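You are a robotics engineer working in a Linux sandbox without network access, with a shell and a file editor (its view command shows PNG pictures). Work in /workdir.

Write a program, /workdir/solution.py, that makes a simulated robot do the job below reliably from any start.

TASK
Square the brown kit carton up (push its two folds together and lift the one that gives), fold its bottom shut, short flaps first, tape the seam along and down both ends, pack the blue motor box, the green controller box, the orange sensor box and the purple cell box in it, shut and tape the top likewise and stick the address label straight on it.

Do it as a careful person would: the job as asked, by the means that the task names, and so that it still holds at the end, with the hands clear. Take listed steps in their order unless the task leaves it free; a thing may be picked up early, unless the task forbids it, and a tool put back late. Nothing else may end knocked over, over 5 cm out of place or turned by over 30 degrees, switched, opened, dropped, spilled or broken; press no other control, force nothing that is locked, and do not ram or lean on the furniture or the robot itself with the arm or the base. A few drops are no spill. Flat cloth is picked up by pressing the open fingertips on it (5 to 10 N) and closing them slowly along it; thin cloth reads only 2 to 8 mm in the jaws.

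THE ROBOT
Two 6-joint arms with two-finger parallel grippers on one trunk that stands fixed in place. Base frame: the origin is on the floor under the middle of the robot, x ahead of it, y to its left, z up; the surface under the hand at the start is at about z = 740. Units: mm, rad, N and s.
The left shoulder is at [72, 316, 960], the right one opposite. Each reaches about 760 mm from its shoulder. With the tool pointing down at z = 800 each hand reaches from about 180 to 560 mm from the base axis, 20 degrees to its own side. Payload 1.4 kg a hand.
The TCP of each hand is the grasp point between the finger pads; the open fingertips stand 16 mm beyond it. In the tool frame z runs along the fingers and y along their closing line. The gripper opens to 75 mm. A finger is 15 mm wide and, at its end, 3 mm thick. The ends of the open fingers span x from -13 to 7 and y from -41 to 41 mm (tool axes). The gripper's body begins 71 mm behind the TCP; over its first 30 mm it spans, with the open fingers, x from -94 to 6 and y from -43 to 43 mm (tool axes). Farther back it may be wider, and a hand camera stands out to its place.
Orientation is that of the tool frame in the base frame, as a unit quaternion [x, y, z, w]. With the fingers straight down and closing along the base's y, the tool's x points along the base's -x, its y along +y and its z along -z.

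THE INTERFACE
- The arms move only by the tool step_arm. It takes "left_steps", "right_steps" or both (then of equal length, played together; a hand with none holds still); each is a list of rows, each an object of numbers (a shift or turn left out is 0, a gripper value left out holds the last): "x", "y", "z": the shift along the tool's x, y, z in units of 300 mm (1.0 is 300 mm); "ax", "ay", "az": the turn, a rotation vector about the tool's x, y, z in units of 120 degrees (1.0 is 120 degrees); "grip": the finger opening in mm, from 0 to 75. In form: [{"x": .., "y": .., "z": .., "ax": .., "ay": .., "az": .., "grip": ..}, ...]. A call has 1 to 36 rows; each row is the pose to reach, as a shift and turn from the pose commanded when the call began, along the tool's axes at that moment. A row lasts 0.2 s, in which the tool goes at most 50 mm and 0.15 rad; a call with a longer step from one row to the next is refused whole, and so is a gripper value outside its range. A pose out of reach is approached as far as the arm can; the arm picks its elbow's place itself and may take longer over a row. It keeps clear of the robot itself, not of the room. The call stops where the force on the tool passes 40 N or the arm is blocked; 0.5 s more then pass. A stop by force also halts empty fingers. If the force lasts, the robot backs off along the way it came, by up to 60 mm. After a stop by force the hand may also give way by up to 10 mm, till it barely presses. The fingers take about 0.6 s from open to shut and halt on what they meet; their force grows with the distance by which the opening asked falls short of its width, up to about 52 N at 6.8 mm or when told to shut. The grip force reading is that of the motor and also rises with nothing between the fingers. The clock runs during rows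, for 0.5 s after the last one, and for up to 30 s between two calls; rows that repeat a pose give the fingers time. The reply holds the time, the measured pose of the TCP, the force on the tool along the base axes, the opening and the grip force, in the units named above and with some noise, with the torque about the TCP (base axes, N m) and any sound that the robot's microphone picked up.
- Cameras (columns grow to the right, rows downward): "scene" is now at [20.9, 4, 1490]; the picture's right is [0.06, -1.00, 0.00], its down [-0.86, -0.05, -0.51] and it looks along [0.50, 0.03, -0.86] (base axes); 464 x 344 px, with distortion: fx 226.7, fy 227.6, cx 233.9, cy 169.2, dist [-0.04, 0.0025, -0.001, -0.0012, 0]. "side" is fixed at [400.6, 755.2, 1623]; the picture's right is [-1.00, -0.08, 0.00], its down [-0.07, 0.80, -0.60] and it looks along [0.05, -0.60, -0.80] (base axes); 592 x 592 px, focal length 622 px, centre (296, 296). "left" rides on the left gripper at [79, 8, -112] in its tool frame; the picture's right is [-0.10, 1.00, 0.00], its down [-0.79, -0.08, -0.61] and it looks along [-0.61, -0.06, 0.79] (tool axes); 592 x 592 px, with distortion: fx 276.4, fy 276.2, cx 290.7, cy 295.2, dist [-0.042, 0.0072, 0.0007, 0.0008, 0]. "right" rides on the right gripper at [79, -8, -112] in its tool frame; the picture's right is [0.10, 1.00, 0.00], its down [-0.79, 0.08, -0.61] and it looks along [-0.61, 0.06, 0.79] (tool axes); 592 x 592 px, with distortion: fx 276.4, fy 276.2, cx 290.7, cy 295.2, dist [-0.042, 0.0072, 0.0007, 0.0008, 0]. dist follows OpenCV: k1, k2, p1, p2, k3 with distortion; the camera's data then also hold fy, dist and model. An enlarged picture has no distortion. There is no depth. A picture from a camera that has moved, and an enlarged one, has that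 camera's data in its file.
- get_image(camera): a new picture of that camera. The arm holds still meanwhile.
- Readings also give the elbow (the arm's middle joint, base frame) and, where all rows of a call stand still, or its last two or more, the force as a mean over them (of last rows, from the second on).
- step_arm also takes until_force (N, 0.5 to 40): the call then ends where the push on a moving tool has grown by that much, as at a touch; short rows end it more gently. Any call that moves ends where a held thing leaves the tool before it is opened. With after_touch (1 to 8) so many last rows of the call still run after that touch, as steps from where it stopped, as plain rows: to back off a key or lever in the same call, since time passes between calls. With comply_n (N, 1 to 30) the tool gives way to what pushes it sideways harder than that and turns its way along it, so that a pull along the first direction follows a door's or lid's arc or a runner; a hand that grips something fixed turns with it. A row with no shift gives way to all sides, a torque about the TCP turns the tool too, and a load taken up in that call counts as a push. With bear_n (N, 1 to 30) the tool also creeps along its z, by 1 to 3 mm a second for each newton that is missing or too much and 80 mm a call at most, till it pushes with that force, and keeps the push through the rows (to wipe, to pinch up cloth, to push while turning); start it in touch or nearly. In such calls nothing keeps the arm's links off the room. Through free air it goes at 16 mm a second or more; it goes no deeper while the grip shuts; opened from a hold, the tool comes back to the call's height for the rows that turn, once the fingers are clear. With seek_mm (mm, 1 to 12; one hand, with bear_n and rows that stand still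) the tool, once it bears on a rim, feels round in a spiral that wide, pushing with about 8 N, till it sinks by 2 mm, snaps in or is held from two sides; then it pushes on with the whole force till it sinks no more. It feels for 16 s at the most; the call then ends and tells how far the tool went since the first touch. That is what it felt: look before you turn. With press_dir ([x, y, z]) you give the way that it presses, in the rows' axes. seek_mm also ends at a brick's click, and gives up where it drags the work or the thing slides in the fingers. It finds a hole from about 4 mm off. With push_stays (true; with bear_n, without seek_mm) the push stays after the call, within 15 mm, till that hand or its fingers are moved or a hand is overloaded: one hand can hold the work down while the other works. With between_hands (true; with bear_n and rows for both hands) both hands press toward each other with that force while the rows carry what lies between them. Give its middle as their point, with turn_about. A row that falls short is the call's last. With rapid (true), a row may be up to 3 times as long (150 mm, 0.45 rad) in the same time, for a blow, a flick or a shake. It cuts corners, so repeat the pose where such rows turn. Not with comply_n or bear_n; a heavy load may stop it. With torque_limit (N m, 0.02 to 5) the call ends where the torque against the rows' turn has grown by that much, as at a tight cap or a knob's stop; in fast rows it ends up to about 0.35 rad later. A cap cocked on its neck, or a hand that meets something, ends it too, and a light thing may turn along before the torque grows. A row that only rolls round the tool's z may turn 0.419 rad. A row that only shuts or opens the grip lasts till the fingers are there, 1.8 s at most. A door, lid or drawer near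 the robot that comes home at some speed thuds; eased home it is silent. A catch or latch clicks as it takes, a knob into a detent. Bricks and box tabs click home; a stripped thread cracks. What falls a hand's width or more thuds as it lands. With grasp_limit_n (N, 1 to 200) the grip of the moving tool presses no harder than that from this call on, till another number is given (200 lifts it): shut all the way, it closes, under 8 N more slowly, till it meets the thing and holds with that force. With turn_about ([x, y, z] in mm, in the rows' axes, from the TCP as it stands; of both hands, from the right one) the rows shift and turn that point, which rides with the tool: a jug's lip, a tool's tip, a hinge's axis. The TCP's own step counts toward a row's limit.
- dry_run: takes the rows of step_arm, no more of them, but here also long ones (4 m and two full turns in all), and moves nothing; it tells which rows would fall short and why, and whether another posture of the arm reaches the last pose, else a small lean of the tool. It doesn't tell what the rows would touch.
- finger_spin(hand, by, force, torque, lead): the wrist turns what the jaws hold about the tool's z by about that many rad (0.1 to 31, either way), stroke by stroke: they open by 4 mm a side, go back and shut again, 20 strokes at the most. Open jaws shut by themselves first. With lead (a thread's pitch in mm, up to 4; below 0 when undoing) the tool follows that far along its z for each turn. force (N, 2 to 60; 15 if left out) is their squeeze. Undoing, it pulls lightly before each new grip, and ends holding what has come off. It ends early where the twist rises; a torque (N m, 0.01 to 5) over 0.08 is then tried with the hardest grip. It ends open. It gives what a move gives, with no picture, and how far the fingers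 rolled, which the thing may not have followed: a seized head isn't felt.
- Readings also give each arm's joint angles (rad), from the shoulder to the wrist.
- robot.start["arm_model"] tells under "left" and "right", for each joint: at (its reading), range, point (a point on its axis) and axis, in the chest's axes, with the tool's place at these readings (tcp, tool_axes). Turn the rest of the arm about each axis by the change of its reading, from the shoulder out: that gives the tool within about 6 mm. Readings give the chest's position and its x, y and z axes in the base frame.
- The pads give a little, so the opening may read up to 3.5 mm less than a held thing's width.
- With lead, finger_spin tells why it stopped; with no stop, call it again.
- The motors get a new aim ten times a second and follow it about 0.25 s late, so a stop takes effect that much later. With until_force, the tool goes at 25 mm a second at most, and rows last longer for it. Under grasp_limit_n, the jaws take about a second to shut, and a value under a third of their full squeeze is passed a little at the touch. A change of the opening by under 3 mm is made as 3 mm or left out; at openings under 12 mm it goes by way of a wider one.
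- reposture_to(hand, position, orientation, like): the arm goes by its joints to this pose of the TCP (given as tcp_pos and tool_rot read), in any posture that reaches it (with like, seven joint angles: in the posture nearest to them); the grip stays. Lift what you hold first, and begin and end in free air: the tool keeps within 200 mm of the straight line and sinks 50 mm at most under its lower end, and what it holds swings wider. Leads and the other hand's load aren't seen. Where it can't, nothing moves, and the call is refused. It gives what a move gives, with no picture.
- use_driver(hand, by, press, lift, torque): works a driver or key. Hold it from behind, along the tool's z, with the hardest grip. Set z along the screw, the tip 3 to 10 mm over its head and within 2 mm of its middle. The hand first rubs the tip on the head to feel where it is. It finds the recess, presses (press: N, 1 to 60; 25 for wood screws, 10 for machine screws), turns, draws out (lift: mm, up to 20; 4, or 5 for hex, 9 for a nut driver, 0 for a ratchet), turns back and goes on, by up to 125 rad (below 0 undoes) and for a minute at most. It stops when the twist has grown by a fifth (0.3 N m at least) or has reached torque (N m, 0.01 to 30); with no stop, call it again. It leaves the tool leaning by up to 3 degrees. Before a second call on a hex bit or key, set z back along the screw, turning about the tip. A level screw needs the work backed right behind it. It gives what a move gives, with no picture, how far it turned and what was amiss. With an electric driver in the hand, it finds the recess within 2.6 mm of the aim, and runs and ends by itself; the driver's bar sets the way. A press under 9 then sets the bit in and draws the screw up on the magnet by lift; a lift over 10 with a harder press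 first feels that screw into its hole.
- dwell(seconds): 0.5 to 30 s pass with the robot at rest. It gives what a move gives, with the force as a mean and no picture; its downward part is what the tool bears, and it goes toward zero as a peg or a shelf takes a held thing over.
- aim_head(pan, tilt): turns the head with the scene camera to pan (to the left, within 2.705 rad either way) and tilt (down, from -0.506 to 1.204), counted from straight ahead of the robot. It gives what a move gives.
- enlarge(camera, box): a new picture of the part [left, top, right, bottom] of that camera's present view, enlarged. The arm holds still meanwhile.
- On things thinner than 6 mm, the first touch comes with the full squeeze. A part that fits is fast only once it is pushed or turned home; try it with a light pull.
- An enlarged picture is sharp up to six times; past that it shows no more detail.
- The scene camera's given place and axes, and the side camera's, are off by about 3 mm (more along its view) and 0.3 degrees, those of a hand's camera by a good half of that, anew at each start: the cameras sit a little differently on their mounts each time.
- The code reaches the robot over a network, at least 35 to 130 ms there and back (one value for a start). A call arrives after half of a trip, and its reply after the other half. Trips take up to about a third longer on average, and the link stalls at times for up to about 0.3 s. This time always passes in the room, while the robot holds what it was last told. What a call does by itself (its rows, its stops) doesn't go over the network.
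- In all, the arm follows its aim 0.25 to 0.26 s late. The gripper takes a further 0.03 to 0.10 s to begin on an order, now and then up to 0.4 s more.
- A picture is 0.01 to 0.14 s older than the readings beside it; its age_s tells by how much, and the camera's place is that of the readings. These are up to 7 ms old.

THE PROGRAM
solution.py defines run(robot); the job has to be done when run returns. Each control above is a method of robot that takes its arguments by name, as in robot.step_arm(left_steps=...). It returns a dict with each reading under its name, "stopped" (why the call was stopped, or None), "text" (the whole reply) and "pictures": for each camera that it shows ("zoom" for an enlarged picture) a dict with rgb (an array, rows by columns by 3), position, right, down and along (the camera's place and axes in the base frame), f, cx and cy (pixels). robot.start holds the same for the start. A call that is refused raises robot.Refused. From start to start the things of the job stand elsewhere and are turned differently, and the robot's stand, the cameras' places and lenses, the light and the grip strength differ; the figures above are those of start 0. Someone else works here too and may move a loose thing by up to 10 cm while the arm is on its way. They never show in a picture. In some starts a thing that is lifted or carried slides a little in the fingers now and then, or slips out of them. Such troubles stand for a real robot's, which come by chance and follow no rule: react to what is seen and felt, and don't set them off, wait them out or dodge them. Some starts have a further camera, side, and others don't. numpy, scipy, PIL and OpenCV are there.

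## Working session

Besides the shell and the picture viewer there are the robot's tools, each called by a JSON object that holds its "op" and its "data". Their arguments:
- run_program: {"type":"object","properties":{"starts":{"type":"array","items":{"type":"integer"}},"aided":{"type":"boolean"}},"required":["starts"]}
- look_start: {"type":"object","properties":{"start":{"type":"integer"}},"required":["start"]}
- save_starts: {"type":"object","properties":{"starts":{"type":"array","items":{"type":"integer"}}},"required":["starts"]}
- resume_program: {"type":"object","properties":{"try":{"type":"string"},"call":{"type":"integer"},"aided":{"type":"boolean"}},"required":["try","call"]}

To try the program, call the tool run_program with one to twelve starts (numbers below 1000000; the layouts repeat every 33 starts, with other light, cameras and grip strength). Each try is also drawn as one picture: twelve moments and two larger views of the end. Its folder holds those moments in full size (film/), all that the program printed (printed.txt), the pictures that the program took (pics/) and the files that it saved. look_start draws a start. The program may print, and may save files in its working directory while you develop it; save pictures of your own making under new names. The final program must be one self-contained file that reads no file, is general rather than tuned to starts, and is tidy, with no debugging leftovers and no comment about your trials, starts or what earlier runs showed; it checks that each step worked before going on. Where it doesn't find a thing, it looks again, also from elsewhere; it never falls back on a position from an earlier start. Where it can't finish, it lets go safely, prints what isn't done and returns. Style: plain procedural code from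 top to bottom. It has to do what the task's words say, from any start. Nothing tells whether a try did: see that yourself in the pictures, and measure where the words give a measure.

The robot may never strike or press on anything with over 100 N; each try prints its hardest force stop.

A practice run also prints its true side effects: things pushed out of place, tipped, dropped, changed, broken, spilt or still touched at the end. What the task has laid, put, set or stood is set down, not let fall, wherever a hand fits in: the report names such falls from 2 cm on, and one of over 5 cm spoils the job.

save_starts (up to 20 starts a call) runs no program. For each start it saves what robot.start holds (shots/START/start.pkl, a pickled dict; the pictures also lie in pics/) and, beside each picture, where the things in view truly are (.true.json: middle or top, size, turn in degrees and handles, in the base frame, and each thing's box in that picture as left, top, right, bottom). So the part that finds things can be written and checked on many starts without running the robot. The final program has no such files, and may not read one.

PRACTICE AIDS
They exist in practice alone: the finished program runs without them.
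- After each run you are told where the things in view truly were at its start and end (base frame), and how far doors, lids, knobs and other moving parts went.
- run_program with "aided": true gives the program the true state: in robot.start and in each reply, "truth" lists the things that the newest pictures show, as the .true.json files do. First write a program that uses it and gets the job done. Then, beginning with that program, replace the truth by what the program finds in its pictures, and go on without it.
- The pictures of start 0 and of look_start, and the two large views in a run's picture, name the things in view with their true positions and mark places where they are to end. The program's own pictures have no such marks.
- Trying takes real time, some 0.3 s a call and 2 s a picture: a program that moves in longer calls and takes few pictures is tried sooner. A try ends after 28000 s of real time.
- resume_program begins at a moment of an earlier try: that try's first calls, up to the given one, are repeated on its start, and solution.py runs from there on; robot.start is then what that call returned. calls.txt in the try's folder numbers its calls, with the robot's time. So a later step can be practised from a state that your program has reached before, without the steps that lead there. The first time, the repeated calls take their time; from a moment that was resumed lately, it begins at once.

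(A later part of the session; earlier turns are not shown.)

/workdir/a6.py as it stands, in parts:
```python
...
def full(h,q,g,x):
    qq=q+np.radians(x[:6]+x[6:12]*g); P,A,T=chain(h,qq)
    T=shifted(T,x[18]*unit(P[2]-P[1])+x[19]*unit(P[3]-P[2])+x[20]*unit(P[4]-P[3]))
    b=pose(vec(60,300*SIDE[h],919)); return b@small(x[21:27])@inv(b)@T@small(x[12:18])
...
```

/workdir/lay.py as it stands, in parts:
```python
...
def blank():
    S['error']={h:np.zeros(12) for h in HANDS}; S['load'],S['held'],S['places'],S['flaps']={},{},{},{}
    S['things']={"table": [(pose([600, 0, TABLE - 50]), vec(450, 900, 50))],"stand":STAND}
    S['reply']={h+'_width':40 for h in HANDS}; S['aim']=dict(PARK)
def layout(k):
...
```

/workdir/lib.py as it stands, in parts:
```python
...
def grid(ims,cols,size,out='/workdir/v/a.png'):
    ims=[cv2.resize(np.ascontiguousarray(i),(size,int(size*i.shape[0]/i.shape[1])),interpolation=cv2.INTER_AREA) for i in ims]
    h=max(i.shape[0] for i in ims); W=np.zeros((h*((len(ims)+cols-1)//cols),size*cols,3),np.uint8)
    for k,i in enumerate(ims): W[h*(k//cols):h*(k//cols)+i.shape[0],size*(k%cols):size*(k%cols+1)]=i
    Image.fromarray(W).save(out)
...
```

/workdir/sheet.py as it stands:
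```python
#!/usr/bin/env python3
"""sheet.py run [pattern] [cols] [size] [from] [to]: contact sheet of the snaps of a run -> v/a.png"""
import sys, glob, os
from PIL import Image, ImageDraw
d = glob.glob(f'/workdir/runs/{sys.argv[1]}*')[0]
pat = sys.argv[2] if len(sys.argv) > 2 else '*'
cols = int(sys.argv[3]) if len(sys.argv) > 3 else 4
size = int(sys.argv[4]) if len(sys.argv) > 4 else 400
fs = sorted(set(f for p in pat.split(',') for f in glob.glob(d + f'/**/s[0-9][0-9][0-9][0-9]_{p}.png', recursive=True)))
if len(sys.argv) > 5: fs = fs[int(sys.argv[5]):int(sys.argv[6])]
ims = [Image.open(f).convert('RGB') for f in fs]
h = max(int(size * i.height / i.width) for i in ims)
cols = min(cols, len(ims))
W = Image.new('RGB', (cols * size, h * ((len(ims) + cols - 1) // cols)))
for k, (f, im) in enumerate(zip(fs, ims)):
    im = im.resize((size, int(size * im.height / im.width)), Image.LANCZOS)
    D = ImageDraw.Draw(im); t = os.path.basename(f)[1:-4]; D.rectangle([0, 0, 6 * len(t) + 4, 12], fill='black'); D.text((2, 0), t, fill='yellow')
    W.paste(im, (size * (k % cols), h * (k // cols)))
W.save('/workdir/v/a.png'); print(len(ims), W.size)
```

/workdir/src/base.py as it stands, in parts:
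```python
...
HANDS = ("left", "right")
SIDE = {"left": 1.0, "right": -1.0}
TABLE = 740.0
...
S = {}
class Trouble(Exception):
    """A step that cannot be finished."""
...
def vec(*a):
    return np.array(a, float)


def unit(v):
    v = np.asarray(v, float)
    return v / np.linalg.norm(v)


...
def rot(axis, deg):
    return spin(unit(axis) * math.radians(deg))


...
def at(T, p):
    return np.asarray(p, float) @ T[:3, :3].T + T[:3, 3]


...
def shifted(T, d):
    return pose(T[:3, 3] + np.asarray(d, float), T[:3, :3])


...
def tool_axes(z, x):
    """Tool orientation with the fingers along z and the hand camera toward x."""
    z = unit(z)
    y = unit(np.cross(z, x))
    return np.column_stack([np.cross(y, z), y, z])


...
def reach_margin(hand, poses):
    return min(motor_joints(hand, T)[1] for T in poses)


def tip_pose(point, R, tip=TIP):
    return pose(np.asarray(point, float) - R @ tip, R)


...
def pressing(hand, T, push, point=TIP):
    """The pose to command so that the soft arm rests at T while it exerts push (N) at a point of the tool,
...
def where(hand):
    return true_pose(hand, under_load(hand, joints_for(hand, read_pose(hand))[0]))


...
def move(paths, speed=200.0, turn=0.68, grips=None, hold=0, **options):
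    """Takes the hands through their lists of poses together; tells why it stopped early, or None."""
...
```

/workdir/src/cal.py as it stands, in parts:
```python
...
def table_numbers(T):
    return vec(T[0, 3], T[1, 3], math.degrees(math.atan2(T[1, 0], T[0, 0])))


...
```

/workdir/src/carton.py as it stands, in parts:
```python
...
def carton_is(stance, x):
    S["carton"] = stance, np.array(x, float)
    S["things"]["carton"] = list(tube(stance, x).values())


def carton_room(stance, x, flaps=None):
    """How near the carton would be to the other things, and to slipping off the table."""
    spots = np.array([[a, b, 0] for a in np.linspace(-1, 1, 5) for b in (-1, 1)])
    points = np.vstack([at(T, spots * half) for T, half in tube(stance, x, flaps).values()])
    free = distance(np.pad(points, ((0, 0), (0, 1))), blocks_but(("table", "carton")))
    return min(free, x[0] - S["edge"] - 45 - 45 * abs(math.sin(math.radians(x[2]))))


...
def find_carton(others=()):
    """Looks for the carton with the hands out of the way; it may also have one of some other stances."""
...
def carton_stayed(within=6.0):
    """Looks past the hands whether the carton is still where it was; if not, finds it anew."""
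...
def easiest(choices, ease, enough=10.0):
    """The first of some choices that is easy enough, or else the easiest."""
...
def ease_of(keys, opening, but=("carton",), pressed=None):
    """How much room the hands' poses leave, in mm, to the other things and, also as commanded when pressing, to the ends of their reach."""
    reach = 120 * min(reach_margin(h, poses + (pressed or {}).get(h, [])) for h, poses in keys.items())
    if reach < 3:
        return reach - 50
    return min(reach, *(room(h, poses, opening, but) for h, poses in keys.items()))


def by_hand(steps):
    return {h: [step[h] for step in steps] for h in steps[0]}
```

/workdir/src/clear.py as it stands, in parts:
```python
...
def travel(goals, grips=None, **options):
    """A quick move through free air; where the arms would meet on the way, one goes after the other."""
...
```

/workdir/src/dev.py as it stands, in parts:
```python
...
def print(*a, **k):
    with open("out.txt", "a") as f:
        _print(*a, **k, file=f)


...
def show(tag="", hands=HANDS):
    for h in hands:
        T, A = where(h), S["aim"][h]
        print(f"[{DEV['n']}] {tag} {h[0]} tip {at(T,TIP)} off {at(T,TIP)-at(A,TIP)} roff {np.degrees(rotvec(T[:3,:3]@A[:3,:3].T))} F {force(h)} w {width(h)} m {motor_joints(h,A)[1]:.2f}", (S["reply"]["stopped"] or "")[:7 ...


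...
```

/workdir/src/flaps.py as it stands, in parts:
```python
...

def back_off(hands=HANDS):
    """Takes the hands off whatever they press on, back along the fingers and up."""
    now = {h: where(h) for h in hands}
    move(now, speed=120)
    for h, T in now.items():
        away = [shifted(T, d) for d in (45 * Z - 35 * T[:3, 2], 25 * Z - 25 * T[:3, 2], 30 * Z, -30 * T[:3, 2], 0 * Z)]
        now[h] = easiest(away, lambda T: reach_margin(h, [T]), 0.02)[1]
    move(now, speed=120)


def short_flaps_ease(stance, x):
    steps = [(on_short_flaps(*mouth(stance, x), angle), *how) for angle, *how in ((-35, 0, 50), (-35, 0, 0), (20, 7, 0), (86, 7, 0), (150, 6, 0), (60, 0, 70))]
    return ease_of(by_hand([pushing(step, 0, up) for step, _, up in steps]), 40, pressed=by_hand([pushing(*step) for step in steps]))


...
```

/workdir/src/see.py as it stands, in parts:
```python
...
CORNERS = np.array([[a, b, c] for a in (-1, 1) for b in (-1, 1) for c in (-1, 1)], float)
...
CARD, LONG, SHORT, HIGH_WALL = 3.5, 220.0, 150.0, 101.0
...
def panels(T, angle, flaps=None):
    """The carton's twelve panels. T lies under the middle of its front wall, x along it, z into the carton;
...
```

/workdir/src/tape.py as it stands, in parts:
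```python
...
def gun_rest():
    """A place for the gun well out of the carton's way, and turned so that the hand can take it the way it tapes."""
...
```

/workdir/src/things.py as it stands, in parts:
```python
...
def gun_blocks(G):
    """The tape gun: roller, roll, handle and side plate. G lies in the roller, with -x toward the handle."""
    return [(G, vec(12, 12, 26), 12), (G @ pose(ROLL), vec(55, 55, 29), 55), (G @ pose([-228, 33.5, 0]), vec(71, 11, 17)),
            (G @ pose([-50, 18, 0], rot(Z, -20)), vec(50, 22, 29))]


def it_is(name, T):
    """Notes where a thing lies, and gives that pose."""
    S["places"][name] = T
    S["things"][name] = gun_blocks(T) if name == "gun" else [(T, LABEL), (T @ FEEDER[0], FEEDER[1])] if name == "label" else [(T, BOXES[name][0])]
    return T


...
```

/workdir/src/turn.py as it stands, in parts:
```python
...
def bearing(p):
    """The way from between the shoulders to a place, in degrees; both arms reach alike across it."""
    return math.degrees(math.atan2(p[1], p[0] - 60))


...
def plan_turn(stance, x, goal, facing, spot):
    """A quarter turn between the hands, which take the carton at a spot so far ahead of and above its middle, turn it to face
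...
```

```bash
cd /workdir; cat runs/089_start45/out.txt; ./sheet.py 089 '*' 4 400
```

```text
[511] near l tip [195.1 498.7 968.8] off [ 2.1 -1.3 -0.2] roff [-0.2 -0.1 -0.2] F [-0.4  0.1 -0.8] w 0.0 m 0.20 
[511] near r tip [470.    5.1 920.9] off [-0.7 -0.   4.7] roff [ 0.2 -0.3 -0.1] F [-1.  0.  1.] w 0.2 m 0.62 
   label ([488.0, 22.0, 891.0], -55.0, 43, [76.0, 114.0, 0.0])  apart 372
[514] half l tip [195.1 498.7 968.8] off [ 2.1 -1.3 -0.2] roff [-0.2 -0.1 -0.2] F [ 0.5 -0.2 -0.2] w 0.0 m 0.20 
[514] half r tip [455.1  -3.8 884.7] off [0.1 2.6 4.4] roff [-0.1 -0.3 -0. ] F [0.3 0.4 0.7] w 0.2 m 0.62 
   label ([478.0, 20.0, 868.0], -55.0, 24, [76.0, 114.0, 0.0])  apart 370
[519] down l tip [195.1 498.8 968.8] off [ 2.1 -1.2 -0.2] roff [-0.2 -0.1 -0.2] F [-0.3 -0.3 -1.3] w 0.0 m 0.20 
[519] down r tip [450.1  -9.7 855.9] off [ 9.5  9.5 24.2] roff [ 2.3 -3.8  0.4] F [0.4 2.4 3.3] w 0.2 m 0.60 
   label ([475.0, 16.0, 852.0], -55.0, 0, [76.0, 114.0, 0.0])  apart 377
[523] pressed l tip [509.9  40.1 853.1] off [48.8 -0.9 39.6] roff [ -2.9 -10.5   1.3] F [4.1 1.7 8. ] w 0.0 m 0.67 
[523] pressed r tip [450.1 -10.  855.9] off [ 9.5  9.2 24.2] roff [ 2.4 -3.7  0.4] F [-0.1  1.9  2.3] w 0.2 m 0.60 
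   label ([475.0, 16.0, 852.0], -55.0, 0, [76.0, 114.0, 0.0])  apart 69
== mark pressed call 523 t 736.3
[525] opened l tip [509.6  39.8 853. ] off [48.5 -1.2 39.5] roff [ -2.9 -10.5   1.3] F [3.6 2.1 7.6] w 0.0 m 0.67 
[525] opened r tip [449.9 -10.4 855.2] off [ 9.3  8.8 23.5] roff [ 2.6 -4.   0.2] F [1.2 0.9 2. ] w 8.5 m 0.60 
   label ([474.0, 15.0, 849.0], -55.0, 0, [76.0, 114.0, 0.0])  apart 67
[528] back l tip [509.1  39.1 852.7] off [48.1 -1.9 39.3] roff [ -2.9 -10.5   1.2] F [3.8 2.  8.2] w 0.0 m 0.67 
[528] back r tip [429.9 -29.9 855.8] off [13.5  7.1 24. ] roff [ 2.3 -5.1 -0.2] F [3.8 1.1 1.8] w 8.5 m 0.53 
   label ([473.0, 14.0, 847.0], -55.0, 0, [76.0, 114.0, 0.0])  apart 90
[531] away l tip [509.   38.9 852.7] off [48.  -2.1 39.3] roff [ -2.9 -10.5   1.2] F [3.6 2.4 6.7] w 0.0 m 0.67 
[531] away r tip [386.6 -58.9 872.2] off [2.3 1.9 0.5] roff [ 0.1 -0.7 -0.4] F [ 2.3  1.7 -2.8] w 8.5 m 0.44 
   label ([473.0, 14.0, 846.0], -55.0, 0, [76.0, 114.0, 0.0])  apart 125
== mark away call 531 t 741.9
12 (1600, 1200)
```

View /workdir/v/a.png

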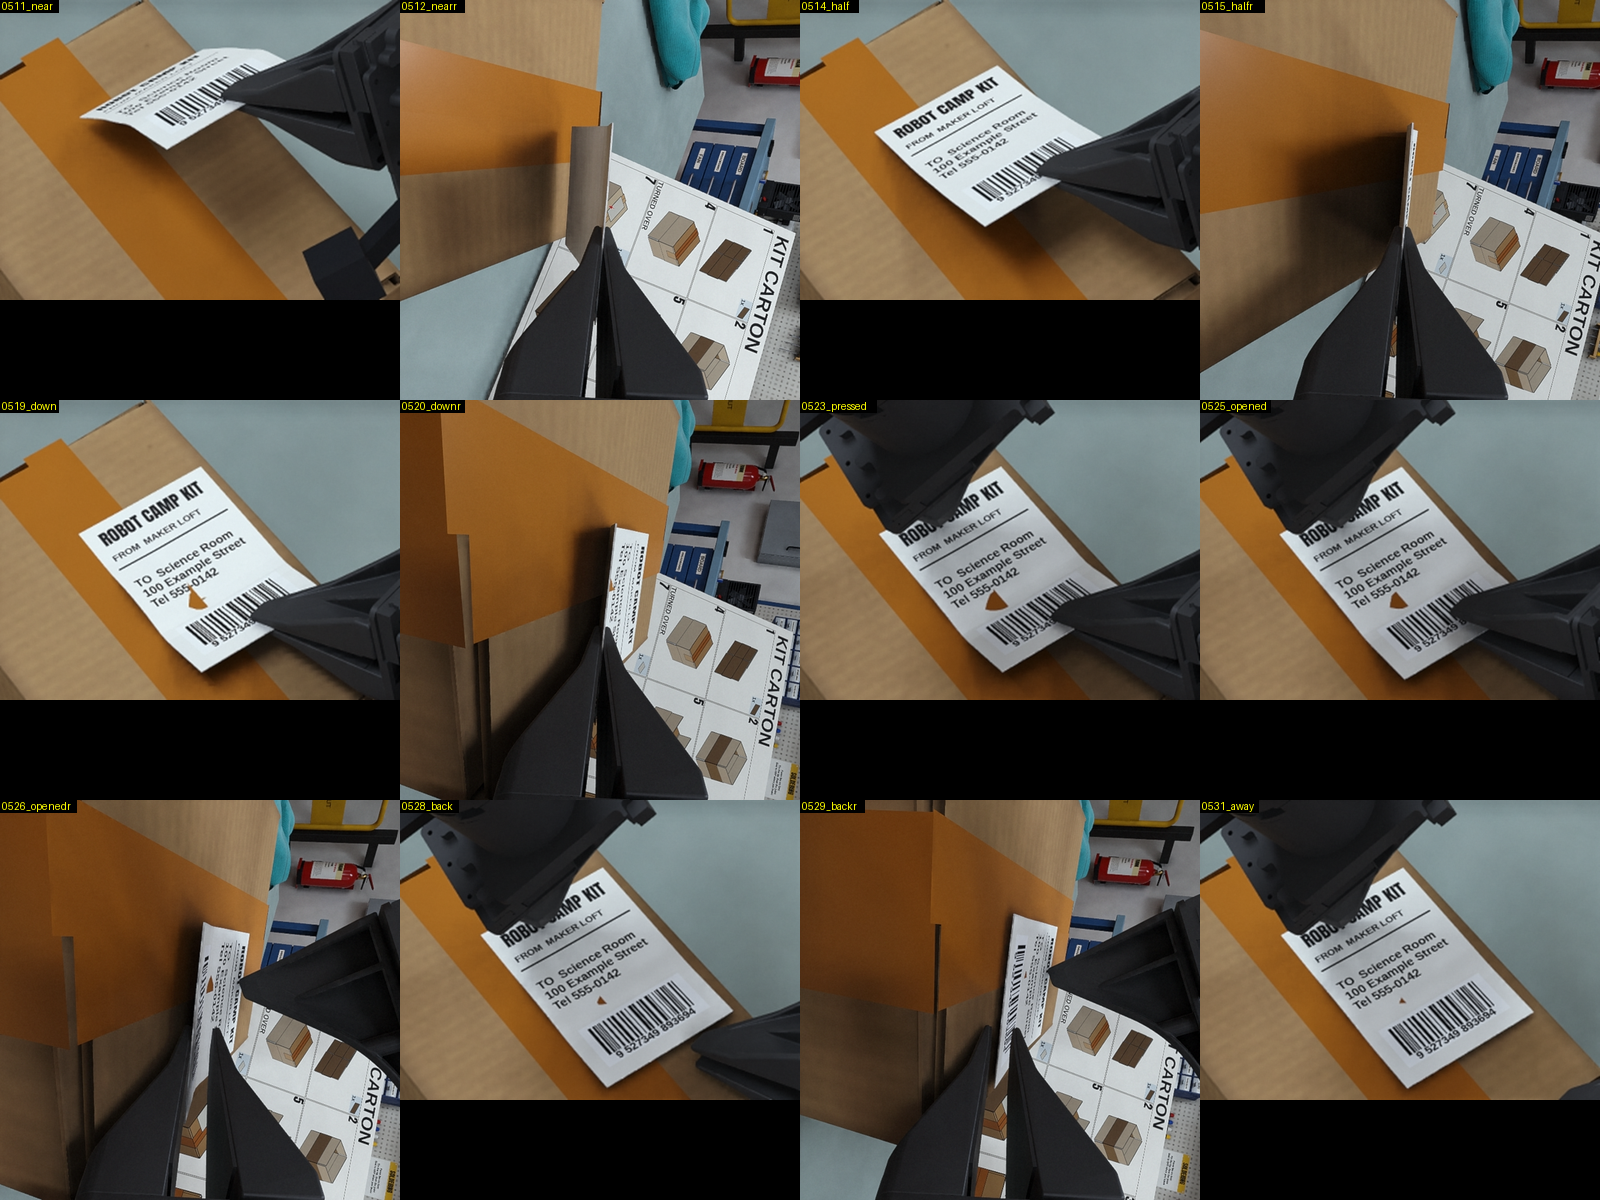

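```bash
cd /workdir; for d in runs/038*; do echo "== $d"; cut -c1-190 $d/out.txt | grep -v "^\[.*\] \(touch\|arc\).* l tip" | head -24; done; ls exp; cat runs/038_start34/solution.py 2>/dev/null | tail -40
```

```text
== runs/038_start34
flat [477.   74.4 -90.2]
[21]  carton ([475.0, 76.0, 742.0], -90.0, 0) bw=178.0 lw=2.0 rw=2.0
gap 209.1850359288961 -184.0 [440.   12.6] [440.   99.6 -90. ]
== mark cal call 23 t 27.0
flat [446.6  93.2 -89.6]
[30]  carton ([444.0, 95.0, 742.0], -89.0, 0) lw=2.0
== mark slid call 30 t 37.8
[35] touch r tip [ 457.  -142.1  767.1] off [10.   6.3 29. ] roff [ 3.5 -2.  -0.1] F [-2.4 -1.1  7. ] w 0.0 m 0.83 
fold [235.4   8.6  27.1] stop [-109.2    8.6   20.1]
[36] arc(4.5, 32) r tip [423.5 -27.1 835.6] off [ 0.  -2.8 -5. ] roff [-0.8 -0.1 -0.4] F [ 3.4 -0.4 -1.3] w 0.0 m 0.48 
[39] SEEN lying [444.7  -0.3 -88.9   1.2] share 0.90 TRUE lying [441.5   1.4 -88.8   2. ] rms 0.5 err [ 3.2 -1.7 -0.1 -0.9]
[39]  carton ([440.0, 76.0, 742.0], -89.0, 0) lw=2.0 rw=2.0
== mark up call 39 t 51.6
== runs/038_start46
flat [386.  -14.7 -90.2]
[22]  carton ([379.0, -16.0, 742.0], -90.0, 0) bw=178.0 lw=2.0
gap 188.9479222346505 -281.0 [440. -20.] [440.  41. -90.]
== mark cal call 25 t 32.0
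flat [443.2  41.5 -89.2]
[32]  carton ([436.0, 41.0, 742.0], -89.0, 0) bw=178.0
== mark slid call 32 t 42.0
[37] touch r tip [ 449.6 -208.2  750.2] off [ 5.3 -8.4  4.5] roff [-1.4 -1.2 -0.5] F [-2.5 -1.8  3.1] w 0.0 m 0.73 
fold [249.7   2.9  10.2] stop [-120.2    1.4    2.9]
[38] arc(4.5, 32) r tip [ 444.3 -197.3  758.2] off [  31.  -107.5  -60.4] roff [-24.   -8.4  -2.7] F [  4.3 -28.4  -1.2] w 0.0 m 0.44 
[39] arc(25, 11) r tip [ 448.  -189.1  805.4] off [  8.8 -36.3 -14.3] roff [-6.3 -1.9 -1.5] F [ 0.  -9.6 -1.5] w 0.0 m 0.70 
[40] arc(92, 5) r tip [445.6 -49.1 895.5] off [ 2.1 -7.6  6. ] roff [-0.4 -1.2 -0.5] F [-1.6 -2.6  1.4] w 0.0 m 0.53 
[43] over r tip [433.8  40.2 853.4] off [ 8.4 15.6 57.2] roff [ 8.  -1.3 -0. ] F [-5.6 -6.2 13. ] w 0.0 m 0.45 
== runs/038_start51
flat [490.6 -46.4 -69.5]
[20]  carton ([487.0, -46.0, 742.0], -69.0, 0) bw=178.0 lw=2.0
gap 134.49362593527277 -329.0 [440. -20.] [440.  -10.3 -90. ]
== mark cal call 22 t 26.9
flat [448.7 -17.8 -82.8]
[29]  carton ([446.0, -18.0, 742.0], -83.0, 0) bw=178.0
== mark slid call 29 t 38.5
[34] touch r tip [ 484.3 -266.9  747.7] off [  8.4 -12.    5.2] roff [-1.3 -2.4 -0.2] F [ 2.6 -4.   2.5] w 0.0 m 0.35 
fold [251.6   4.    7.7] stop [-117.6    1.1    3.2]
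[35] arc(4.5, 32) r tip [ 479.8 -257.4  759.2] off [  44.1 -127.9  -59.8] roff [-23.2 -17.2   2.8] F [  8.3 -31.7   0. ] w 0.0 m 0.22 
[36] arc(25, 11) r tip [ 478.6 -246.2  799.9] off [ 12.1 -42.1 -17.5] roff [-6.9 -3.9  0.2] F [  5.8 -10.9  -0.2] w 0.0 m 0.28 
[37] arc(92, 5) r tip [ 464.5 -105.2  895.2] off [ 5.3 -5.8  7.9] roff [ 0.2 -1.1 -0.7] F [ 7.3 -2.2  3.5] w 0.0 m 0.36 
[40] over r tip [442.1 -22.8 853.9] off [ 4.5  2.7 51.5] roff [ 6.5  0.7 -1.6] F [ 1.3 -7.  14.1] w 0.0 m 0.42 
[45] SEEN lying [452.1  -6.6 -82.   91. ] share 0.83 TRUE lying [449.5  -5.8 -82.4  91.1] rms 0.6 err [ 2.6 -0.8  0.4 -0.1]
[45]  carton ([450.0, -7.0, 742.0], -82.0, 0) lw=91.1 rw=91.1
== mark up call 45 t 74.5
[49] SEEN lying [452.3  -6.6 -82.   91.1] share 0.82 TRUE lying [449.5  -5.8 -82.4  91.1] rms 0.6 err [ 2.9 -0.7  0.5 -0. ]
[49]  carton ([450.0, -7.0, 742.0], -82.0, 0) lw=91.1 rw=91.1
== mark lying call 49 t 83.4
dips {'left': 28, 'right': 16} [np.float64(0.18), np.float64(0.32)]
[53] squeezed l tip [439.3 111.3 845.3] off [ 12.1  21.3 -10.9] roff [2.  1.7 6.2] F [-2.6  8.5  5.1] w 55.1 m 0.18 
[53] squeezed r tip [ 477.7 -119.4  850.4] off [ 25.7 -21.5   0.1] roff [-1.3 -0.6 -7.5] F [ 2.3 -5.5 -1.6] w 54.9 m 0.35 
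[54] lifted l tip [426.7  90.1 938.9] off [-0.7  0.8 -7. ] roff [1.  0.8 0.7] F [ 0.8  0.4 -1.4] w 55.1 m 0.34 
[54] lifted r tip [457.4 -99.7 935.4] off [ 4.4 -2.2 -3.3] roff [-0.   0.6 -0.8] F [-0.5 -0.6  0.9] w 54.9 m 0.37 
== runs/038_start53
flat [313.5 -16.7 -65.6]
[21]  carton ([313.0, -15.0, 742.0], -66.0, 0) bw=178.0 rw=2.0
gap 158.12235465956596 -281.0 [440. -20.] [440.   25.6 -90. ]
== mark cal call 24 t 30.9
flat [313.7 -16.7 -65.7]
[31]  carton ([313.0, -15.0, 742.0], -66.0, 0) bw=178.0 rw=2.0
== mark slid call 31 t 41.1
[36] touch r tip [ 426.6 -252.7  770.1] off [0. 0. 0.] roff [0. 0. 0.] F [2.2 1.  4.5] w 0.0 m 0.21 
fold [261.6   5.6  30.1] stop [-121.6    1.9   32.8]
== runs/038_start65
flat [369.8  94.5 -94.1]
[21]  carton ([369.0, 97.0, 742.0], -94.0, 0) bw=178.0 lw=2.0 rw=2.0
gap 274.3600175250361 -162.0 [440.  50.] [440. 130. -90.]
== mark cal call 24 t 30.7
flat [443.6 130.2 -91.7]
[31]  carton ([443.0, 133.0, 742.0], -92.0, 0) lw=2.0
== mark slid call 31 t 41.9
[36] touch r tip [ 445.1 -113.5  753.8] off [ 8.6 -2.3 14. ] roff [ 0.8 -1.1 -1.1] F [-1.2 -3.1  6.5] w 0.0 m 0.85 
fold [243.6   8.5  13.8] stop [-117.6    2.     3.4]
[37] arc(4.5, 32) r tip [417.4   2.7 829.6] off [ 0.4 -1.8 -3.2] roff [-0.5  0.3 -0.5] F [ 1.3  0.8 -1. ] w 0.0 m 0.52 
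[40] SEEN lying [442.   57.4 -92.1   1.3] share 0.95 TRUE lying [441.3  60.  268.    2. ] rms 0.2 err [   0.7   -2.7 -360.1   -0.7]
[40]  carton None lw=2.0
== mark up call 40 t 56.4
== runs/038_start78
flat [481.3  37.5 -90.1]
[21]  carton ([479.0, 34.0, 742.0], -90.0, 0) bw=178.0 lw=2.0 rw=2.0
gap 280.0431098567577 -231.0 [440.   24.5] [440.  111.5 -90. ]
== mark cal call 24 t 30.1
flat [440.8 105.6 -88.6]
[31]  carton ([439.0, 103.0, 742.0], -88.0, 0) lw=2.0
== mark slid call 31 t 40.8
[36] touch r tip [ 449.9 -147.9  748.3] off [  4.2 -12.8   1.1] roff [-1.5 -0.8 -0.6] F [ 1.1 -3.   2.8] w 0.0 m 0.62 
fold [253.6   2.7   8.3] stop [-117.4    1.7    2. ]
[37] arc(4.5, 32) r tip [ 446.7 -143.5  750.4] off [  34.  -118.4  -72.6] roff [-25.1  -5.6  -6.9] F [  0.7 -28.3   0.3] w 0.0 m 0.46 
[38] arc(25, 11) r tip [ 448.6 -133.4  800.1] off [  7.9 -43.  -19.3] roff [-6.7 -0.9 -2.2] F [ 3.1 -9.3 -0.7] w 0.0 m 0.57 
[39] arc(92, 5) r tip [443.8  18.  896.2] off [ 1.6 -2.8  8.9] roff [ 0.6 -0.3 -0.3] F [-5.7 -4.   2.7] w 0.0 m 0.30 
[42] SEEN lying [437.8  54.5 -89.6  29.9] share 0.92 TRUE lying [435.6  52.  -89.2  30.9] rms 0.6 err [ 2.2  2.5 -0.3 -1. ]
[42]  carton ([435.0, 116.0, 742.0], -89.0, 0) lw=30.7
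== mark up call 42 t 59.0
c1.py
c2.py
common.py
common_old.py
e1.py
e2.py
e2b.py
e3.py
e4.py
e5.py
e6.py
e7.py
e8.py
e9.py
f1.py
fl1.py
fl2.py
g1.py
g2.py
g3.py
g4.py
h1.py
p1.py
q1.py
q2.py
q3.py
q4.py
r1.py
r2.py
r3.py
r4.py
r5.py
r6.py
t1.py
t2.py
t3.py
t4.py
t5.py
t6.py
turn_dbg.py
u1.py
u2.py
u3.py
u4.py
v1.py
w1.py
w2.py
w3.py
w4.py
w5.py
x1.py
x2.py
x3.py
x4.py
x5.py
y1.py
y2.py
z1.py
z2.py
    A0=A0 or {h:max(range(10,45,2),key=lambda a:margin(h,a)) for h in HANDS}; print(A0,{h:round(margin(h,A0[h]),2) for h in HANDS})
    def P(t,lift=False,out=0,f=0,up=0,da=0):
        r={}
        for h in HANDS:
            T,n=raw(h,t,A0[h]+da,lift,out); r[h]=shifted(pressing(h,T,f*n+0.7*lift*Z,EDGE),up*Z)
        return r
    def look(n):
        if pics: snap(n); tell()
    travel(P(0,out=50,up=60,da=8),grips={h:opening for h in HANDS})
    go([P(0,out=35),P(0,out=12)],speed=120); settle(P(0,out=12)); show('beside')
    go([P(0),P(0,f=f)],speed=70); show('squeezed'); look('sq')
    go([P(0,True,f=f)],speed=80); show('lifted'); look('li')
    for ts in (np.split(np.linspace(0,1,7)[1:],3) if pics else [np.linspace(0,1,7)[1:]]):
        go([P(t,True,f=f) for t in ts],speed=120); show('turned'); look('tu')
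    go([P(1,f=f)],speed=60); show('down'); look('do')
    go([P(1),P(1,out=20,da=-5),P(1,out=50,up=60,da=-25)],speed=100); snap('fr'); tell(); print(truth('carton'))

BLOB = None

def run(robot):
    begin(robot); S['flaps']={}
    T=calibrate(); print('flat',table_numbers(T)); tell()
    travel(PARK); picture('scene')
    b=truth('order board'); g=truth('red tape gun')
    left=at(pose(b['centre'],rot(Z,b['yaw'])),CORNERS*np.array(b['size'])/2)[:,1].min(); right=g['centre'][1]+64
    mid=(left+right)/2; S['work']=vec(440,np.clip(mid,-20,50)); goal=on_table([440,min(mid+87,130),-90]); print('gap',left,right,S['work'],table_numbers(goal))
    mark('cal')
    drag_flat(T,goal); travel(PARK)
    T=find_flat_carton()[0]; print('flat',table_numbers(T)); tell()
    mark('slid')
    lift_fold(T,8); hands_up()
    st,x=find_carton('lying',np.r_[table_numbers(T),88]); tell()
    S['x']=x; mark('up')
    if x[3]<60: return
    push_lying(x,S['work'][1])
    st,x=find_carton('lying',vec(x[0],S['work'][1],-90,x[3])); tell()
    S['x']=x; mark('lying')
    quarter_turn('lying',x,S['work']-(15,0),32,0)
    st,x=find_carton('bottom up',vec(*(S['work']-(15,0)),-90,90),['lying']); tell()
    S['x']=x; mark('stand')
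```

```bash
cd /workdir; sed -n 25,37p runs/038_start53/log.txt | cut -c1-520; echo; grep -n "stopped=[^N]" runs/038_start51/log.txt | cut -c1-600; cat tab.py | head -30; cat lib.py
```

```text
#25 step_arm {'left_steps': 12, 'right_steps': 12, 'rapid': True} real 158.2 stopped=None | t: 34.1 | left_tcp_pos: [250.3, 25.8, 848.5] | left_tool_rot: [-0.209, 0.971, -0.111, 0.034] | left_wrist_force: [-1.9, 2.1, 0.7] | left_torque: [0.02, -0.04, -0.02] | left_width: 0.0 | left_finger_force: 41.7 | left_joint angles: [0.81, 0.216, 0.0, 2.157, 0.541, 1.513, 1.241] | right_tcp_pos: [328.4, -141.5, 851.0] | right_tool_rot: [-0.195, 0.975, 0.085, -0.061] | right_wrist_force: [-1.1, -1.0, 0.4] | right_torque: [0.02,
#26 step_arm {'left_steps': 18, 'right_steps': 18} real 166.4 stopped=None | t: 36.0 | left_tcp_pos: [248.1, 24.3, 769.5] | left_tool_rot: [-0.206, 0.972, -0.111, 0.033] | left_wrist_force: [-1.4, 3.1, 7.2] | left_torque: [0.02, -0.02, 0.0] | left_width: 0.0 | left_finger_force: 41.7 | left_joint angles: [0.817, 0.435, 0.0, 2.264, 0.22, 1.511, 1.243] | left hand out of reach, approached as far as the arm can: row 6 (row 6: the arm would meet the robot's body; short by 7.0 mm and 0.017 rad) | right_tcp_pos: [330.3, 
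#27 step_arm {'left_steps': 3, 'right_steps': 3} real 171.8 stopped=None | t: 37.2 | left_tcp_pos: [246.6, 27.6, 841.0] | left_tool_rot: [-0.207, 0.973, -0.102, 0.027] | left_wrist_force: [0.3, 1.0, -1.9] | left_torque: [-0.05, -0.06, -0.07] | left_width: 0.0 | left_finger_force: 42.3 | left_joint angles: [0.813, 0.239, 0.0, 2.161, 0.538, 1.51, 1.239] | right_tcp_pos: [330.7, -139.8, 837.9] | right_tool_rot: [-0.195, 0.976, 0.084, -0.057] | right_wrist_force: [2.4, 0.7, -0.9] | right_torque: [0.04, -0.02, 0.01] | r
#28 step_arm {'left_steps': 11, 'right_steps': 11, 'rapid': True} real 180.8 stopped=None | t: 40.0 | left_tcp_pos: [222.9, 451.0, 955.3] | left_tool_rot: [0.003, 1.0, 0.02, 0.013] | left_wrist_force: [-0.4, -1.8, -0.8] | left_torque: [0.03, -0.03, 0.03] | left_width: 0.0 | left_finger_force: 41.9 | left_joint angles: [-0.62, -0.098, 0.0, 2.012, 1.182, 1.587, -0.627] | right_tcp_pos: [233.6, -433.8, 948.9] | right_tool_rot: [0.01, 0.999, 0.024, -0.033] | right_wrist_force: [2.4, -0.5, -0.4] | right_torque: [-0.02, 
#29 aim_head {'pan': 0.0, 'tilt': 1.04} real 183.8 stopped=None | t: 41.1 | left_tcp_pos: [222.5, 451.5, 955.3] | left_tool_rot: [0.002, 1.0, 0.02, 0.013] | left_wrist_force: [0.4, -1.0, -1.2] | left_torque: [0.01, -0.01, 0.03] | left_width: 0.0 | left_finger_force: 41.6 | left_joint angles: [-0.621, -0.098, 0.0, 2.012, 1.182, 1.588, -0.627] | right_tcp_pos: [233.6, -433.7, 948.9] | right_tool_rot: [0.01, 0.999, 0.024, -0.033] | right_wrist_force: [1.3, 0.2, 0.7] | right_torque: [-0.01, -0.05, 0.01] | right_width: 
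#30 get_image {'camera': 'scene'} real 185.2 stopped=None | taken
#31 enlarge {'camera': 'scene', 'box': [173, 142, 350, 273]} real 187.1 stopped=None | 2.58 times; it has an f, cx and cy of its own
#32 step_arm {'left_steps': 9, 'right_steps': 9, 'rapid': True} real 193.7 stopped=None | t: 43.9 | left_tcp_pos: [254.4, 97.4, 846.5] | left_tool_rot: [-0.195, 0.93, -0.3, 0.085] | left_wrist_force: [2.2, -0.9, -0.2] | left_torque: [0.07, 0.04, -0.02] | left_width: 0.0 | left_finger_force: 41.5 | left_joint angles: [0.476, -0.098, 0.0, 2.686, 0.012, 1.223, 0.986] | right_tcp_pos: [423.0, -270.7, 846.2] | right_tool_rot: [-0.177, 0.93, 0.307, -0.099] | right_wrist_force: [-2.0, -0.5, -0.6] | right_torque: [-0.04, 0
#33 step_arm {'left_steps': 7, 'right_steps': 7} real 199.5 stopped=None | t: 45.5 | left_tcp_pos: [253.7, 96.2, 790.7] | left_tool_rot: [-0.194, 0.929, -0.303, 0.086] | left_wrist_force: [1.0, 0.8, 0.8] | left_torque: [0.04, 0.02, 0.01] | left_width: 0.0 | left_finger_force: 41.1 | left_joint angles: [0.478, 0.192, 0.0, 2.77, -0.367, 1.22, 0.99] | left hand out of reach, approached as far as the arm can: row 4 (row 4: the arm would meet the robot's body; short by 8.0 mm and 0.0 rad) | right_tcp_pos: [425.5, -268.7
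#34 step_arm {'right_steps': 1} real 202.0 stopped=None | t: 46.3 | left_tcp_pos: [253.7, 96.3, 790.7] | left_tool_rot: [-0.194, 0.929, -0.303, 0.086] | left_wrist_force: [0.2, -0.3, 2.1] | left_torque: [0.01, -0.02, 0.02] | left_width: 0.0 | left_finger_force: 41.5 | left_joint angles: [0.478, 0.19, 0.0, 2.77, -0.367, 1.22, 0.99] | right_tcp_pos: [426.1, -266.5, 789.4] | right_tool_rot: [-0.174, 0.927, 0.318, -0.096] | right_wrist_force: [-1.9, 1.3, 3.3] | right_torque: [-0.05, 0.02, 0.04] | right_width: 0.0 | rig
#35 step_arm {'right_steps': 1} real 205.2 stopped=None | t: 47.1 | left_tcp_pos: [253.7, 96.3, 790.6] | left_tool_rot: [-0.194, 0.929, -0.303, 0.086] | left_wrist_force: [0.4, 0.3, 1.7] | left_torque: [0.01, 0.04, 0.01] | left_width: 0.0 | left_finger_force: 42.0 | left_joint angles: [0.478, 0.19, 0.0, 2.77, -0.367, 1.22, 0.99] | right_tcp_pos: [426.3, -265.4, 787.8] | right_tool_rot: [-0.17, 0.925, 0.325, -0.095] | right_wrist_force: [-1.7, 1.5, 6.4] | right_torque: [-0.17, -0.05, 0.05] | right_width: 0.0 | right
#36 step_arm {'left_steps': 8, 'right_steps': 8} real 208.5 stopped=None | t: 47.9 | left_tcp_pos: [249.4, 98.5, 788.2] | left_tool_rot: [-0.195, 0.931, -0.298, 0.079] | left_wrist_force: [0.7, -0.1, 0.4] | left_torque: [-0.02, 0.0, -0.01] | left_width: 0.0 | left_finger_force: 41.4 | left_joint angles: [0.478, 0.192, 0.0, 2.779, -0.361, 1.22, 0.99] | left hand out of reach, approached as far as the arm can: row 1 (row 1: the arm would meet the robot's body; short by 8.0 mm and 0.035 rad) | right_tcp_pos: [426.3, -

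47:#47 step_arm {'left_steps': 22} real 385.6 stopped=stopped in row 10 (left hand): the force on the tool passed its limit at 40 N (the readings are from after the stop); the commanded pose is now the measured one | t: 80.3 | left_tcp_pos: [432.2, 150.0, 798.1] | left_tool_rot: [0.692, -0.612, 0.304, 0.233] | left_wrist_force: [1.5, 0.5, 0.6] | left_torque: [-0.02, -0.01, 0.07] | left_width: 70.2 | left_finger_force: 0.1 | left_joint angles: [0.01, 0.688, 0.0, 2.084, 0.168, 0.806, 1.784] | right_tcp_pos: [233.5, -448.7, 962.6] | right_tool_rot: [-0.015, 1.0, -0.003, 0.01] | right_wrist_force:
import json,pickle,glob
for s in range(33):
    T={}
    for f in glob.glob(f'shots/{s}/pics/*.true.json'):
        for t in json.load(open(f))['things']: T[t['name']]=t
    d=pickle.load(open(f'shots/{s}/start.pkl','rb'))
    print(s,list(d['pictures']), d['left_tcp_pos'],d['right_tcp_pos'],d['head pan, tilt'],d['pictures']['scene']['position'])
    for n,t in T.items():
        if 'size' in t: print('    ',n,t.get('centre',t.get('top')),t['size'],t['yaw'])
import glob,pickle,os,sys,json
from PIL import Image
for p in open('/workdir/src/ORDER').read().split(): exec(compile(open('/workdir/src/'+p).read(),p,'exec'))
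np.set_printoptions(precision=1, suppress=True, linewidth=170)
def grid(ims,cols,size,out='/workdir/v/a.png'):
    ims=[cv2.resize(np.ascontiguousarray(i),(size,int(size*i.shape[0]/i.shape[1])),interpolation=cv2.INTER_AREA) for i in ims]
    h=max(i.shape[0] for i in ims); W=np.zeros((h*((len(ims)+cols-1)//cols),size*cols,3),np.uint8)
    for k,i in enumerate(ims): W[h*(k//cols):h*(k//cols)+i.shape[0],size*(k%cols):size*(k%cols+1)]=i
    Image.fromarray(W).save(out)
def tr(start,name):
    for t in start['truth']:
        if t['name'].replace('brown kit ','')==name: return t
DEV={}
for _n in ('note','report','report_thing','show','snap','tell','film','mark'): globals()[_n]=lambda *a,**k: None
```

```bash
cd /workdir; cat > f1.py <<'EOF'
from lay import *
import time
blank(); S['edge']=175
near=vec(420,0)
def best(x):
    b=-1000
    for dx,dy,share,spot in itertools.product((0,-20,25,50),(0,-25,25),(0.3,0.8),[(-32,10),(-32,30)]):
        goal=near+(dx,dy); b=max(b,plan_turn('lying',x,goal,share*bearing(goal),spot)[0]-0.04*math.hypot(dx,dy))
    return b
t=time.time()
for yaw in (-90,-70,-110):
    print('yaw',yaw)
    for cx in (320,360,400,440,480,520):
        print(cx,[round(best(vec(cx,cy,yaw,90))) for cy in (-130,-90,-50,0,50,90,130,170)],round(time.time()-t))
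EOF
timeout 550 python3 f1.py
```

```text
yaw -90
320 [-1000, -1000, -1000, 32, -1000, -1000, -1000, -1000] 20
360 [-1000, -1000, -1000, 34, -1000, -1000, -1000, -1000] 42
400 [-1000, -1000, 34, 34, 34, -1000, -1000, -1000] 63
440 [-1000, -1000, 34, 35, 34, -1000, -1000, -1000] 85
480 [-1000, 35, 35, 35, 35, 35, -1000, -1000] 107
520 [-1000, 35, 35, 35, 35, 35, -1000, -1000] 127
yaw -70
320 [-1000, -1000, -1000, -1000, -1000, -1000, -1000, -1000] 145
360 [-1000, -1000, -1000, -1000, -1000, -1000, -1000, -1000] 162
400 [-1000, -1000, 33, 31, 32, -1000, -1000, -1000] 185
440 [-1000, 34, 34, 34, 34, 34, 34, -1000] 209
480 [34, 35, 35, 35, 35, 35, 35, 35] 232
520 [35, 35, 35, 35, 35, 35, 35, 35] 253
yaw -110
320 [-1000, -1000, -1000, -1000, -1000, -1000, -1000, -1000] 272
360 [-1000, -1000, -1000, -1000, -1000, -1000, -1000, -1000] 291
400 [-1000, -1000, 32, 31, 33, -1000, -1000, -1000] 314
440 [34, 34, 34, 34, 34, 34, -1000, -1000] 335
480 [35, 35, 35, 35, 35, 35, 34, -1000] 356
520 [35, 35, 35, 35, 35, 35, 35, -1000] 376
```

```bash
cd /workdir; cat > src/square.py <<'EOF'


# ---------------------------------------------------------------- squaring the carton up

EDGE = vec(6, 0, 16)
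FLAT = 2.0


def heading(yaw):
    u = rot(Z, yaw) @ X
    return u, np.cross(Z, u)


def together(steps, **options):
    return move(by_hand(steps), **options)


def back_off(hands=HANDS):
    """Takes the hands off whatever they press on, back along the fingers and up."""
    now = {h: where(h) for h in hands}
    move(now, speed=120)
    for h, T in now.items():
        away = [shifted(T, d) for d in (45 * Z - 35 * T[:3, 2], 25 * Z - 25 * T[:3, 2], 30 * Z, -30 * T[:3, 2], 0 * Z)]
        now[h] = easiest(away, lambda T: reach_margin(h, [T]), 0.02)[1]
    move(now, speed=120)


def leaning(u, inward, ahead=0.0):
    """Fingers down, leaning along u and closing along it, with the camera toward the robot."""
    return rot(u, ahead) @ tool_axes(math.tan(math.radians(inward)) * u - Z, np.cross(u, Z))


def foot_of(x):
    """The spot under the middle of the lying carton's lowest wall, and the way along that wall."""
    u = heading(x[2])[0]
    return vec(x[0], x[1], TABLE) - SHORT / 2 * math.cos(math.radians(x[3])) * u, u


def drag_flat(goal):
    """Draws the flat carton over the table with two fingertips on it."""
    x = S["carton"][1]

    def on(hand, t, across, ahead, inward):
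        o, u = foot_of(x + t * (goal - x))
        spot = o + across * np.cross(Z, u) + (8 * Z - 70 * u if hand == "left" else 12 * Z + 110 * u)
        return tip_pose(spot, leaning(u, inward * SIDE[hand], ahead))

    def ease(hand, how):
        ways = [on(hand, t, *how) for t in (0, 0.5, 1)]
        return ease_of({hand: ways + [shifted(T, 70 * Z) for T in ways[::2]]}, 0, ("carton", "table"))

    holds = [(across, ahead, inward) for inward in (10, 25, 38) for ahead in (0, 15, 30, -12) for across in (-30, 10, 42)]
    chosen = {h: easiest(holds, lambda how: ease(h, how)) for h in HANDS}
    print('drag',x,goal,chosen)
    if min(score for score, _ in chosen.values()) < -20:
        raise Trouble("the flat carton is out of the hands' reach")
    ways = {h: [on(h, t, *chosen[h][1]) for t in (0, 0.05, 0.5, 1)] for h in HANDS}
    travel({h: shifted(way[0], 70 * Z) for h, way in ways.items()}, grips={h: 0 for h in HANDS})
    if not carton_stayed(12):
        return
    move({h: [shifted(way[0], 15 * Z), shifted(way[0], -3 * Z), pressing(h, way[0], -6 * Z)]
          + [pressing(h, T, 3 * unit(way[-1][:3, 3] - way[0][:3, 3]) - 6 * Z) for T in way[1:]] for h, way in ways.items()}, speed=100); show('dragged')
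    back_off()
    carton_is("lying", goal)
    find_carton()


def fold_poses(x, hand, height=8.0):
    """For the hand that swings a short wall up: the other hand's pose as a stop at the foot, and its own at each angle of the wall."""
    o, u = foot_of(x)
    out = -SIDE[hand] * u
    stop = tip_pose(o - 118 * out, leaning(u, -35 * SIDE[hand]))

    def arc(angle, hinge=o + (LONG / 2 + 2) * out + height * Z):
        swung = math.cos(math.radians(angle)) * out + math.sin(math.radians(angle)) * Z
        return tip_pose(hinge + SHORT * swung - min(5, angle / 2.4) * Z, leaning(u, 35 * SIDE[hand]))

    return stop, arc, out


def squaring_ease(x):
    stop, arc, out = fold_poses(x, "right")
    first = shifted(arc(0), 8 * out)
    keys = {"left": [shifted(stop, 90 * Z), stop, shifted(stop, 120 * Z - 100 * out)], "right": [shifted(first, 90 * Z), first, arc(45), arc(98), arc(140)]}
    pressed = {"left": [pressing("left", stop, 16 * out - 23 * Z)],
               "right": [pressing("right", arc(0), -32 * out), pressing("right", arc(140), -2 * out - 12 * Z)]}
    return min(carton_room("lying", x) - 5, ease_of(keys, 0, ("carton", "table"), pressed))
EOF
python3 - <<'EOF'
import re
p='/workdir/src/flaps.py'; s=open(p).read()
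a=s.index('def back_off'); b=s.index('def short_flaps_ease')
open(p,'w').write(s[:a]+s[b:])
EOF
cat > f2.py <<'EOF'
from lay import *
import time
t=time.time()
for k in range(33):
    T=layout(k); S['things']['carton']=list(panels(T,2).values())
    G=gun_rest(); it_is('gun',G)
    out=[]
    for cy in (-40,-20,0,20,40,60,80):
        out.append(round(max(squaring_ease(vec(cx,cy-75,-90,2)) for cx in (445,420))))
    print(k,table_numbers(T),'edge',S['edge'],'gun',table_numbers(G),out,round(time.time()-t),flush=True)
EOF
timeout 560 python3 f2.py
```

```text
0 [423. 109. -75.] edge 279.0 gun [ 448.2 -264.    60. ] [-15, -10, -16, -16, -13, -7, -6] 0
1 [450.  60. -90.] edge 276.0 gun [ 445.2 -277.8   60. ] [-23, -22, -12, -14, -9, -6, -8] 1
2 [495.  36. -98.] edge 279.0 gun [ 448.2 -325.2   60. ] [-15, -14, -6, -6, -2, -9, -11] 1
3 [384.  60. -76.] edge 225.0 gun [ 394.2 -318.6   60. ] [-12, -1, 19, 25, 25, 25, 25] 2
4 [506.  72. -85.] edge 333.0 gun [ 502.2 -247.2   60. ] [-17, -20, -19, -18, -18, -17, -8] 2
5 [395. -30. -92.] edge 195.0 gun [ 375.1 -408.9   48. ] [25, 25, 25, 21, 3, -5, -11] 3
6 [445.  82. -88.] edge 225.0 gun [ 394.2 -269.4   60. ] [-25, -23, -23, -5, 11, 5, 3] 3
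7 [472.  32. -97.] edge 273.0 gun [ 442.2 -324.8   60. ] [-11, -10, -6, -5, -2, 14, 25] 4
8 [411.  68. -81.] edge 279.0 gun [ 448.2 -248.4   60. ] [-23, -23, -17, -16, -13, -16, -6] 4
9 [464. -26. -92.] edge 282.0 gun [ 451.2 -380.3   60. ] [-6, -8, -12, -12, -11, -11, -11] 4
10 [ 335.   61. -103.] edge 201.0 gun [ 370.2 -327.1   60. ] [-2, 18, 25, 25, 25, 25, 18] 5
11 [ 468.   58. -101.] edge 324.0 gun [ 493.2 -246.9   60. ] [-15, -21, -20, -21, -18, -16, -6] 5
12 [479.  34. -90.] edge 270.0 gun [ 439.2 -323.6   60. ] [-10, -7, -8, -4, -2, 14, 25] 6
13 [379. -16. -90.] edge 195.0 gun [ 364.2 -373.6   60. ] [25, 25, 19, 18, 11, 4, -6] 6
14 [416.   8. -70.] edge 273.0 gun [ 442.2 -369.8   60. ] [-6, -3, 1, 19, 15, 8, 1] 7
15 [427.  20. -64.] edge 276.0 gun [ 445.2 -345.1   60. ] [-12, -6, -6, -2, 6, -4, -11] 7
16 [478. 100. -96.] edge 324.0 gun [ 493.2 -264.9   60. ] [-21, -18, -21, -20, -17, -6, -6] 8
17 [366.  82. -86.] edge 225.0 gun [ 394.2 -261.1   60. ] [-34, -23, -23, -11, 8, 14, 3] 8
18 [487. -46. -69.] edge 321.0 gun [ 490.2 -398.2   60. ] [-6, 5, 3, -4, -11, -11, -11] 8
19 [529.  34. -90.] edge 327.0 gun [ 496.2 -319.4   60. ] [-20, -19, -8, -6, -8, -12, -12] 9
20 [313. -15. -66.] edge 195.0 gun [ 364.2 -355.6   60. ] [25, 22, 15, 14, 3, -9, -11] 9
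21 [391.   0. -95.] edge 228.0 gun [ 397.2 -370.2   60. ] [25, 25, 25, 25, 24, 20, 14] 10
22 [489. 158. -87.] edge 324.0 gun [ 493.2 -286.1   60. ] [-19, -22, -19, -17, -6, -6, -4] 11
23 [397. -29. -89.] edge 225.0 gun [ 394.2 -400.2   60. ] [23, 14, 9, 2, -6, -10, -11] 12
24 [530. 134. -87.] edge 324.0 gun [ 493.2 -270.4   60. ] [-19, -22, -22, -17, -13, -6, -6] 12
25 [423.  50. -84.] edge 228.0 gun [ 397.2 -321.8   60. ] [-21, -3, 17, 25, 25, 25, 18] 13
26 [408. 129. -77.] edge 222.0 gun [ 391.2 -330.    60. ] [-4, 16, 25, 25, 25, 25, 25] 13
27 [317.  89. -95.] edge 198.0 gun [ 347.2 -265.8   60. ] [-15, -16, -6, 10, 25, 17, 17] 20
28 [ 467.  -42. -108.] edge 276.0 gun [ 445.2 -437.4   60. ] [25, 25, 24, 15, 6, -1, -6] 21
29 [476.  46. -80.] edge 327.0 gun [ 496.2 -315.6   60. ] [-17, -19, -10, -6, -6, 4, 23] 21
30 [429.  34. -90.] edge 222.0 gun [ 391.2 -317.    60. ] [-10, 10, 25, 25, 25, 25, 25] 21
31 [479.  84. -90.] edge 276.0 gun [ 445.2 -273.6   60. ] [-17, -19, -19, -12, -11, -6, -3] 22
32 [369.  97. -94.] edge 195.0 gun [ 364.2 -258.8   60. ] [-15, -9, -1, 15, 22, 25, 25] 23
```

```bash
cd /workdir; cat >> lay.py <<'EOF'
def plan(extra=(),balls=(),text=''):
    """A plan of the table: x up, y left."""
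    im=np.full((330,640,3),255,np.uint8); P=lambda p:np.int32(np.stack([320-np.asarray(p)[...,1]*0.45,330-(np.asarray(p)[...,0]-100)*0.45],-1))
    cv2.line(im,P([S['edge'],700]),P([S['edge'],-700]),(0,0,0),1)
    for y in range(-600,601,100): cv2.line(im,P([100,y]),P([830,y]),(225,225,225),1)
    for x in range(200,801,100): cv2.line(im,P([x,700]),P([x,-700]),(225,225,225),1)
    for name,blocks in list(S['things'].items())+list(extra):
        if name=='table': continue
        col={'gun':(220,0,0),'carton':(170,110,40),'label':(0,0,200),'board':(200,160,0)}.get(name,(90,90,90))
        for T,half,*r in blocks:
            if r: cv2.circle(im,P(T[:3,3]),int(r[0]*.45),col,1)
            else: cv2.polylines(im,[cv2.convexHull(P(at(T,CORNERS*half)))],True,col,1)
    for b in balls:
        if b[2]-b[3]<820: cv2.circle(im,P(b),max(1,int(b[3]*.45)),(0,160,0),1)
    cv2.putText(im,text,(4,14),0,0.45,(0,0,0),1); return im
EOF
cat > f3.py <<'EOF'
from lay import *
ims=[]
for k in (0,1,4,6,8,9,11,16,19,22,24,27):
    T=layout(k); S['things']['carton']=list(panels(T,2).values())
    G=gun_rest(); ims.append(plan([('rest',gun_blocks(G))],text=str(k)))
grid(ims,3,640)
EOF
python3 f3.py
```

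```text
(no output)
```

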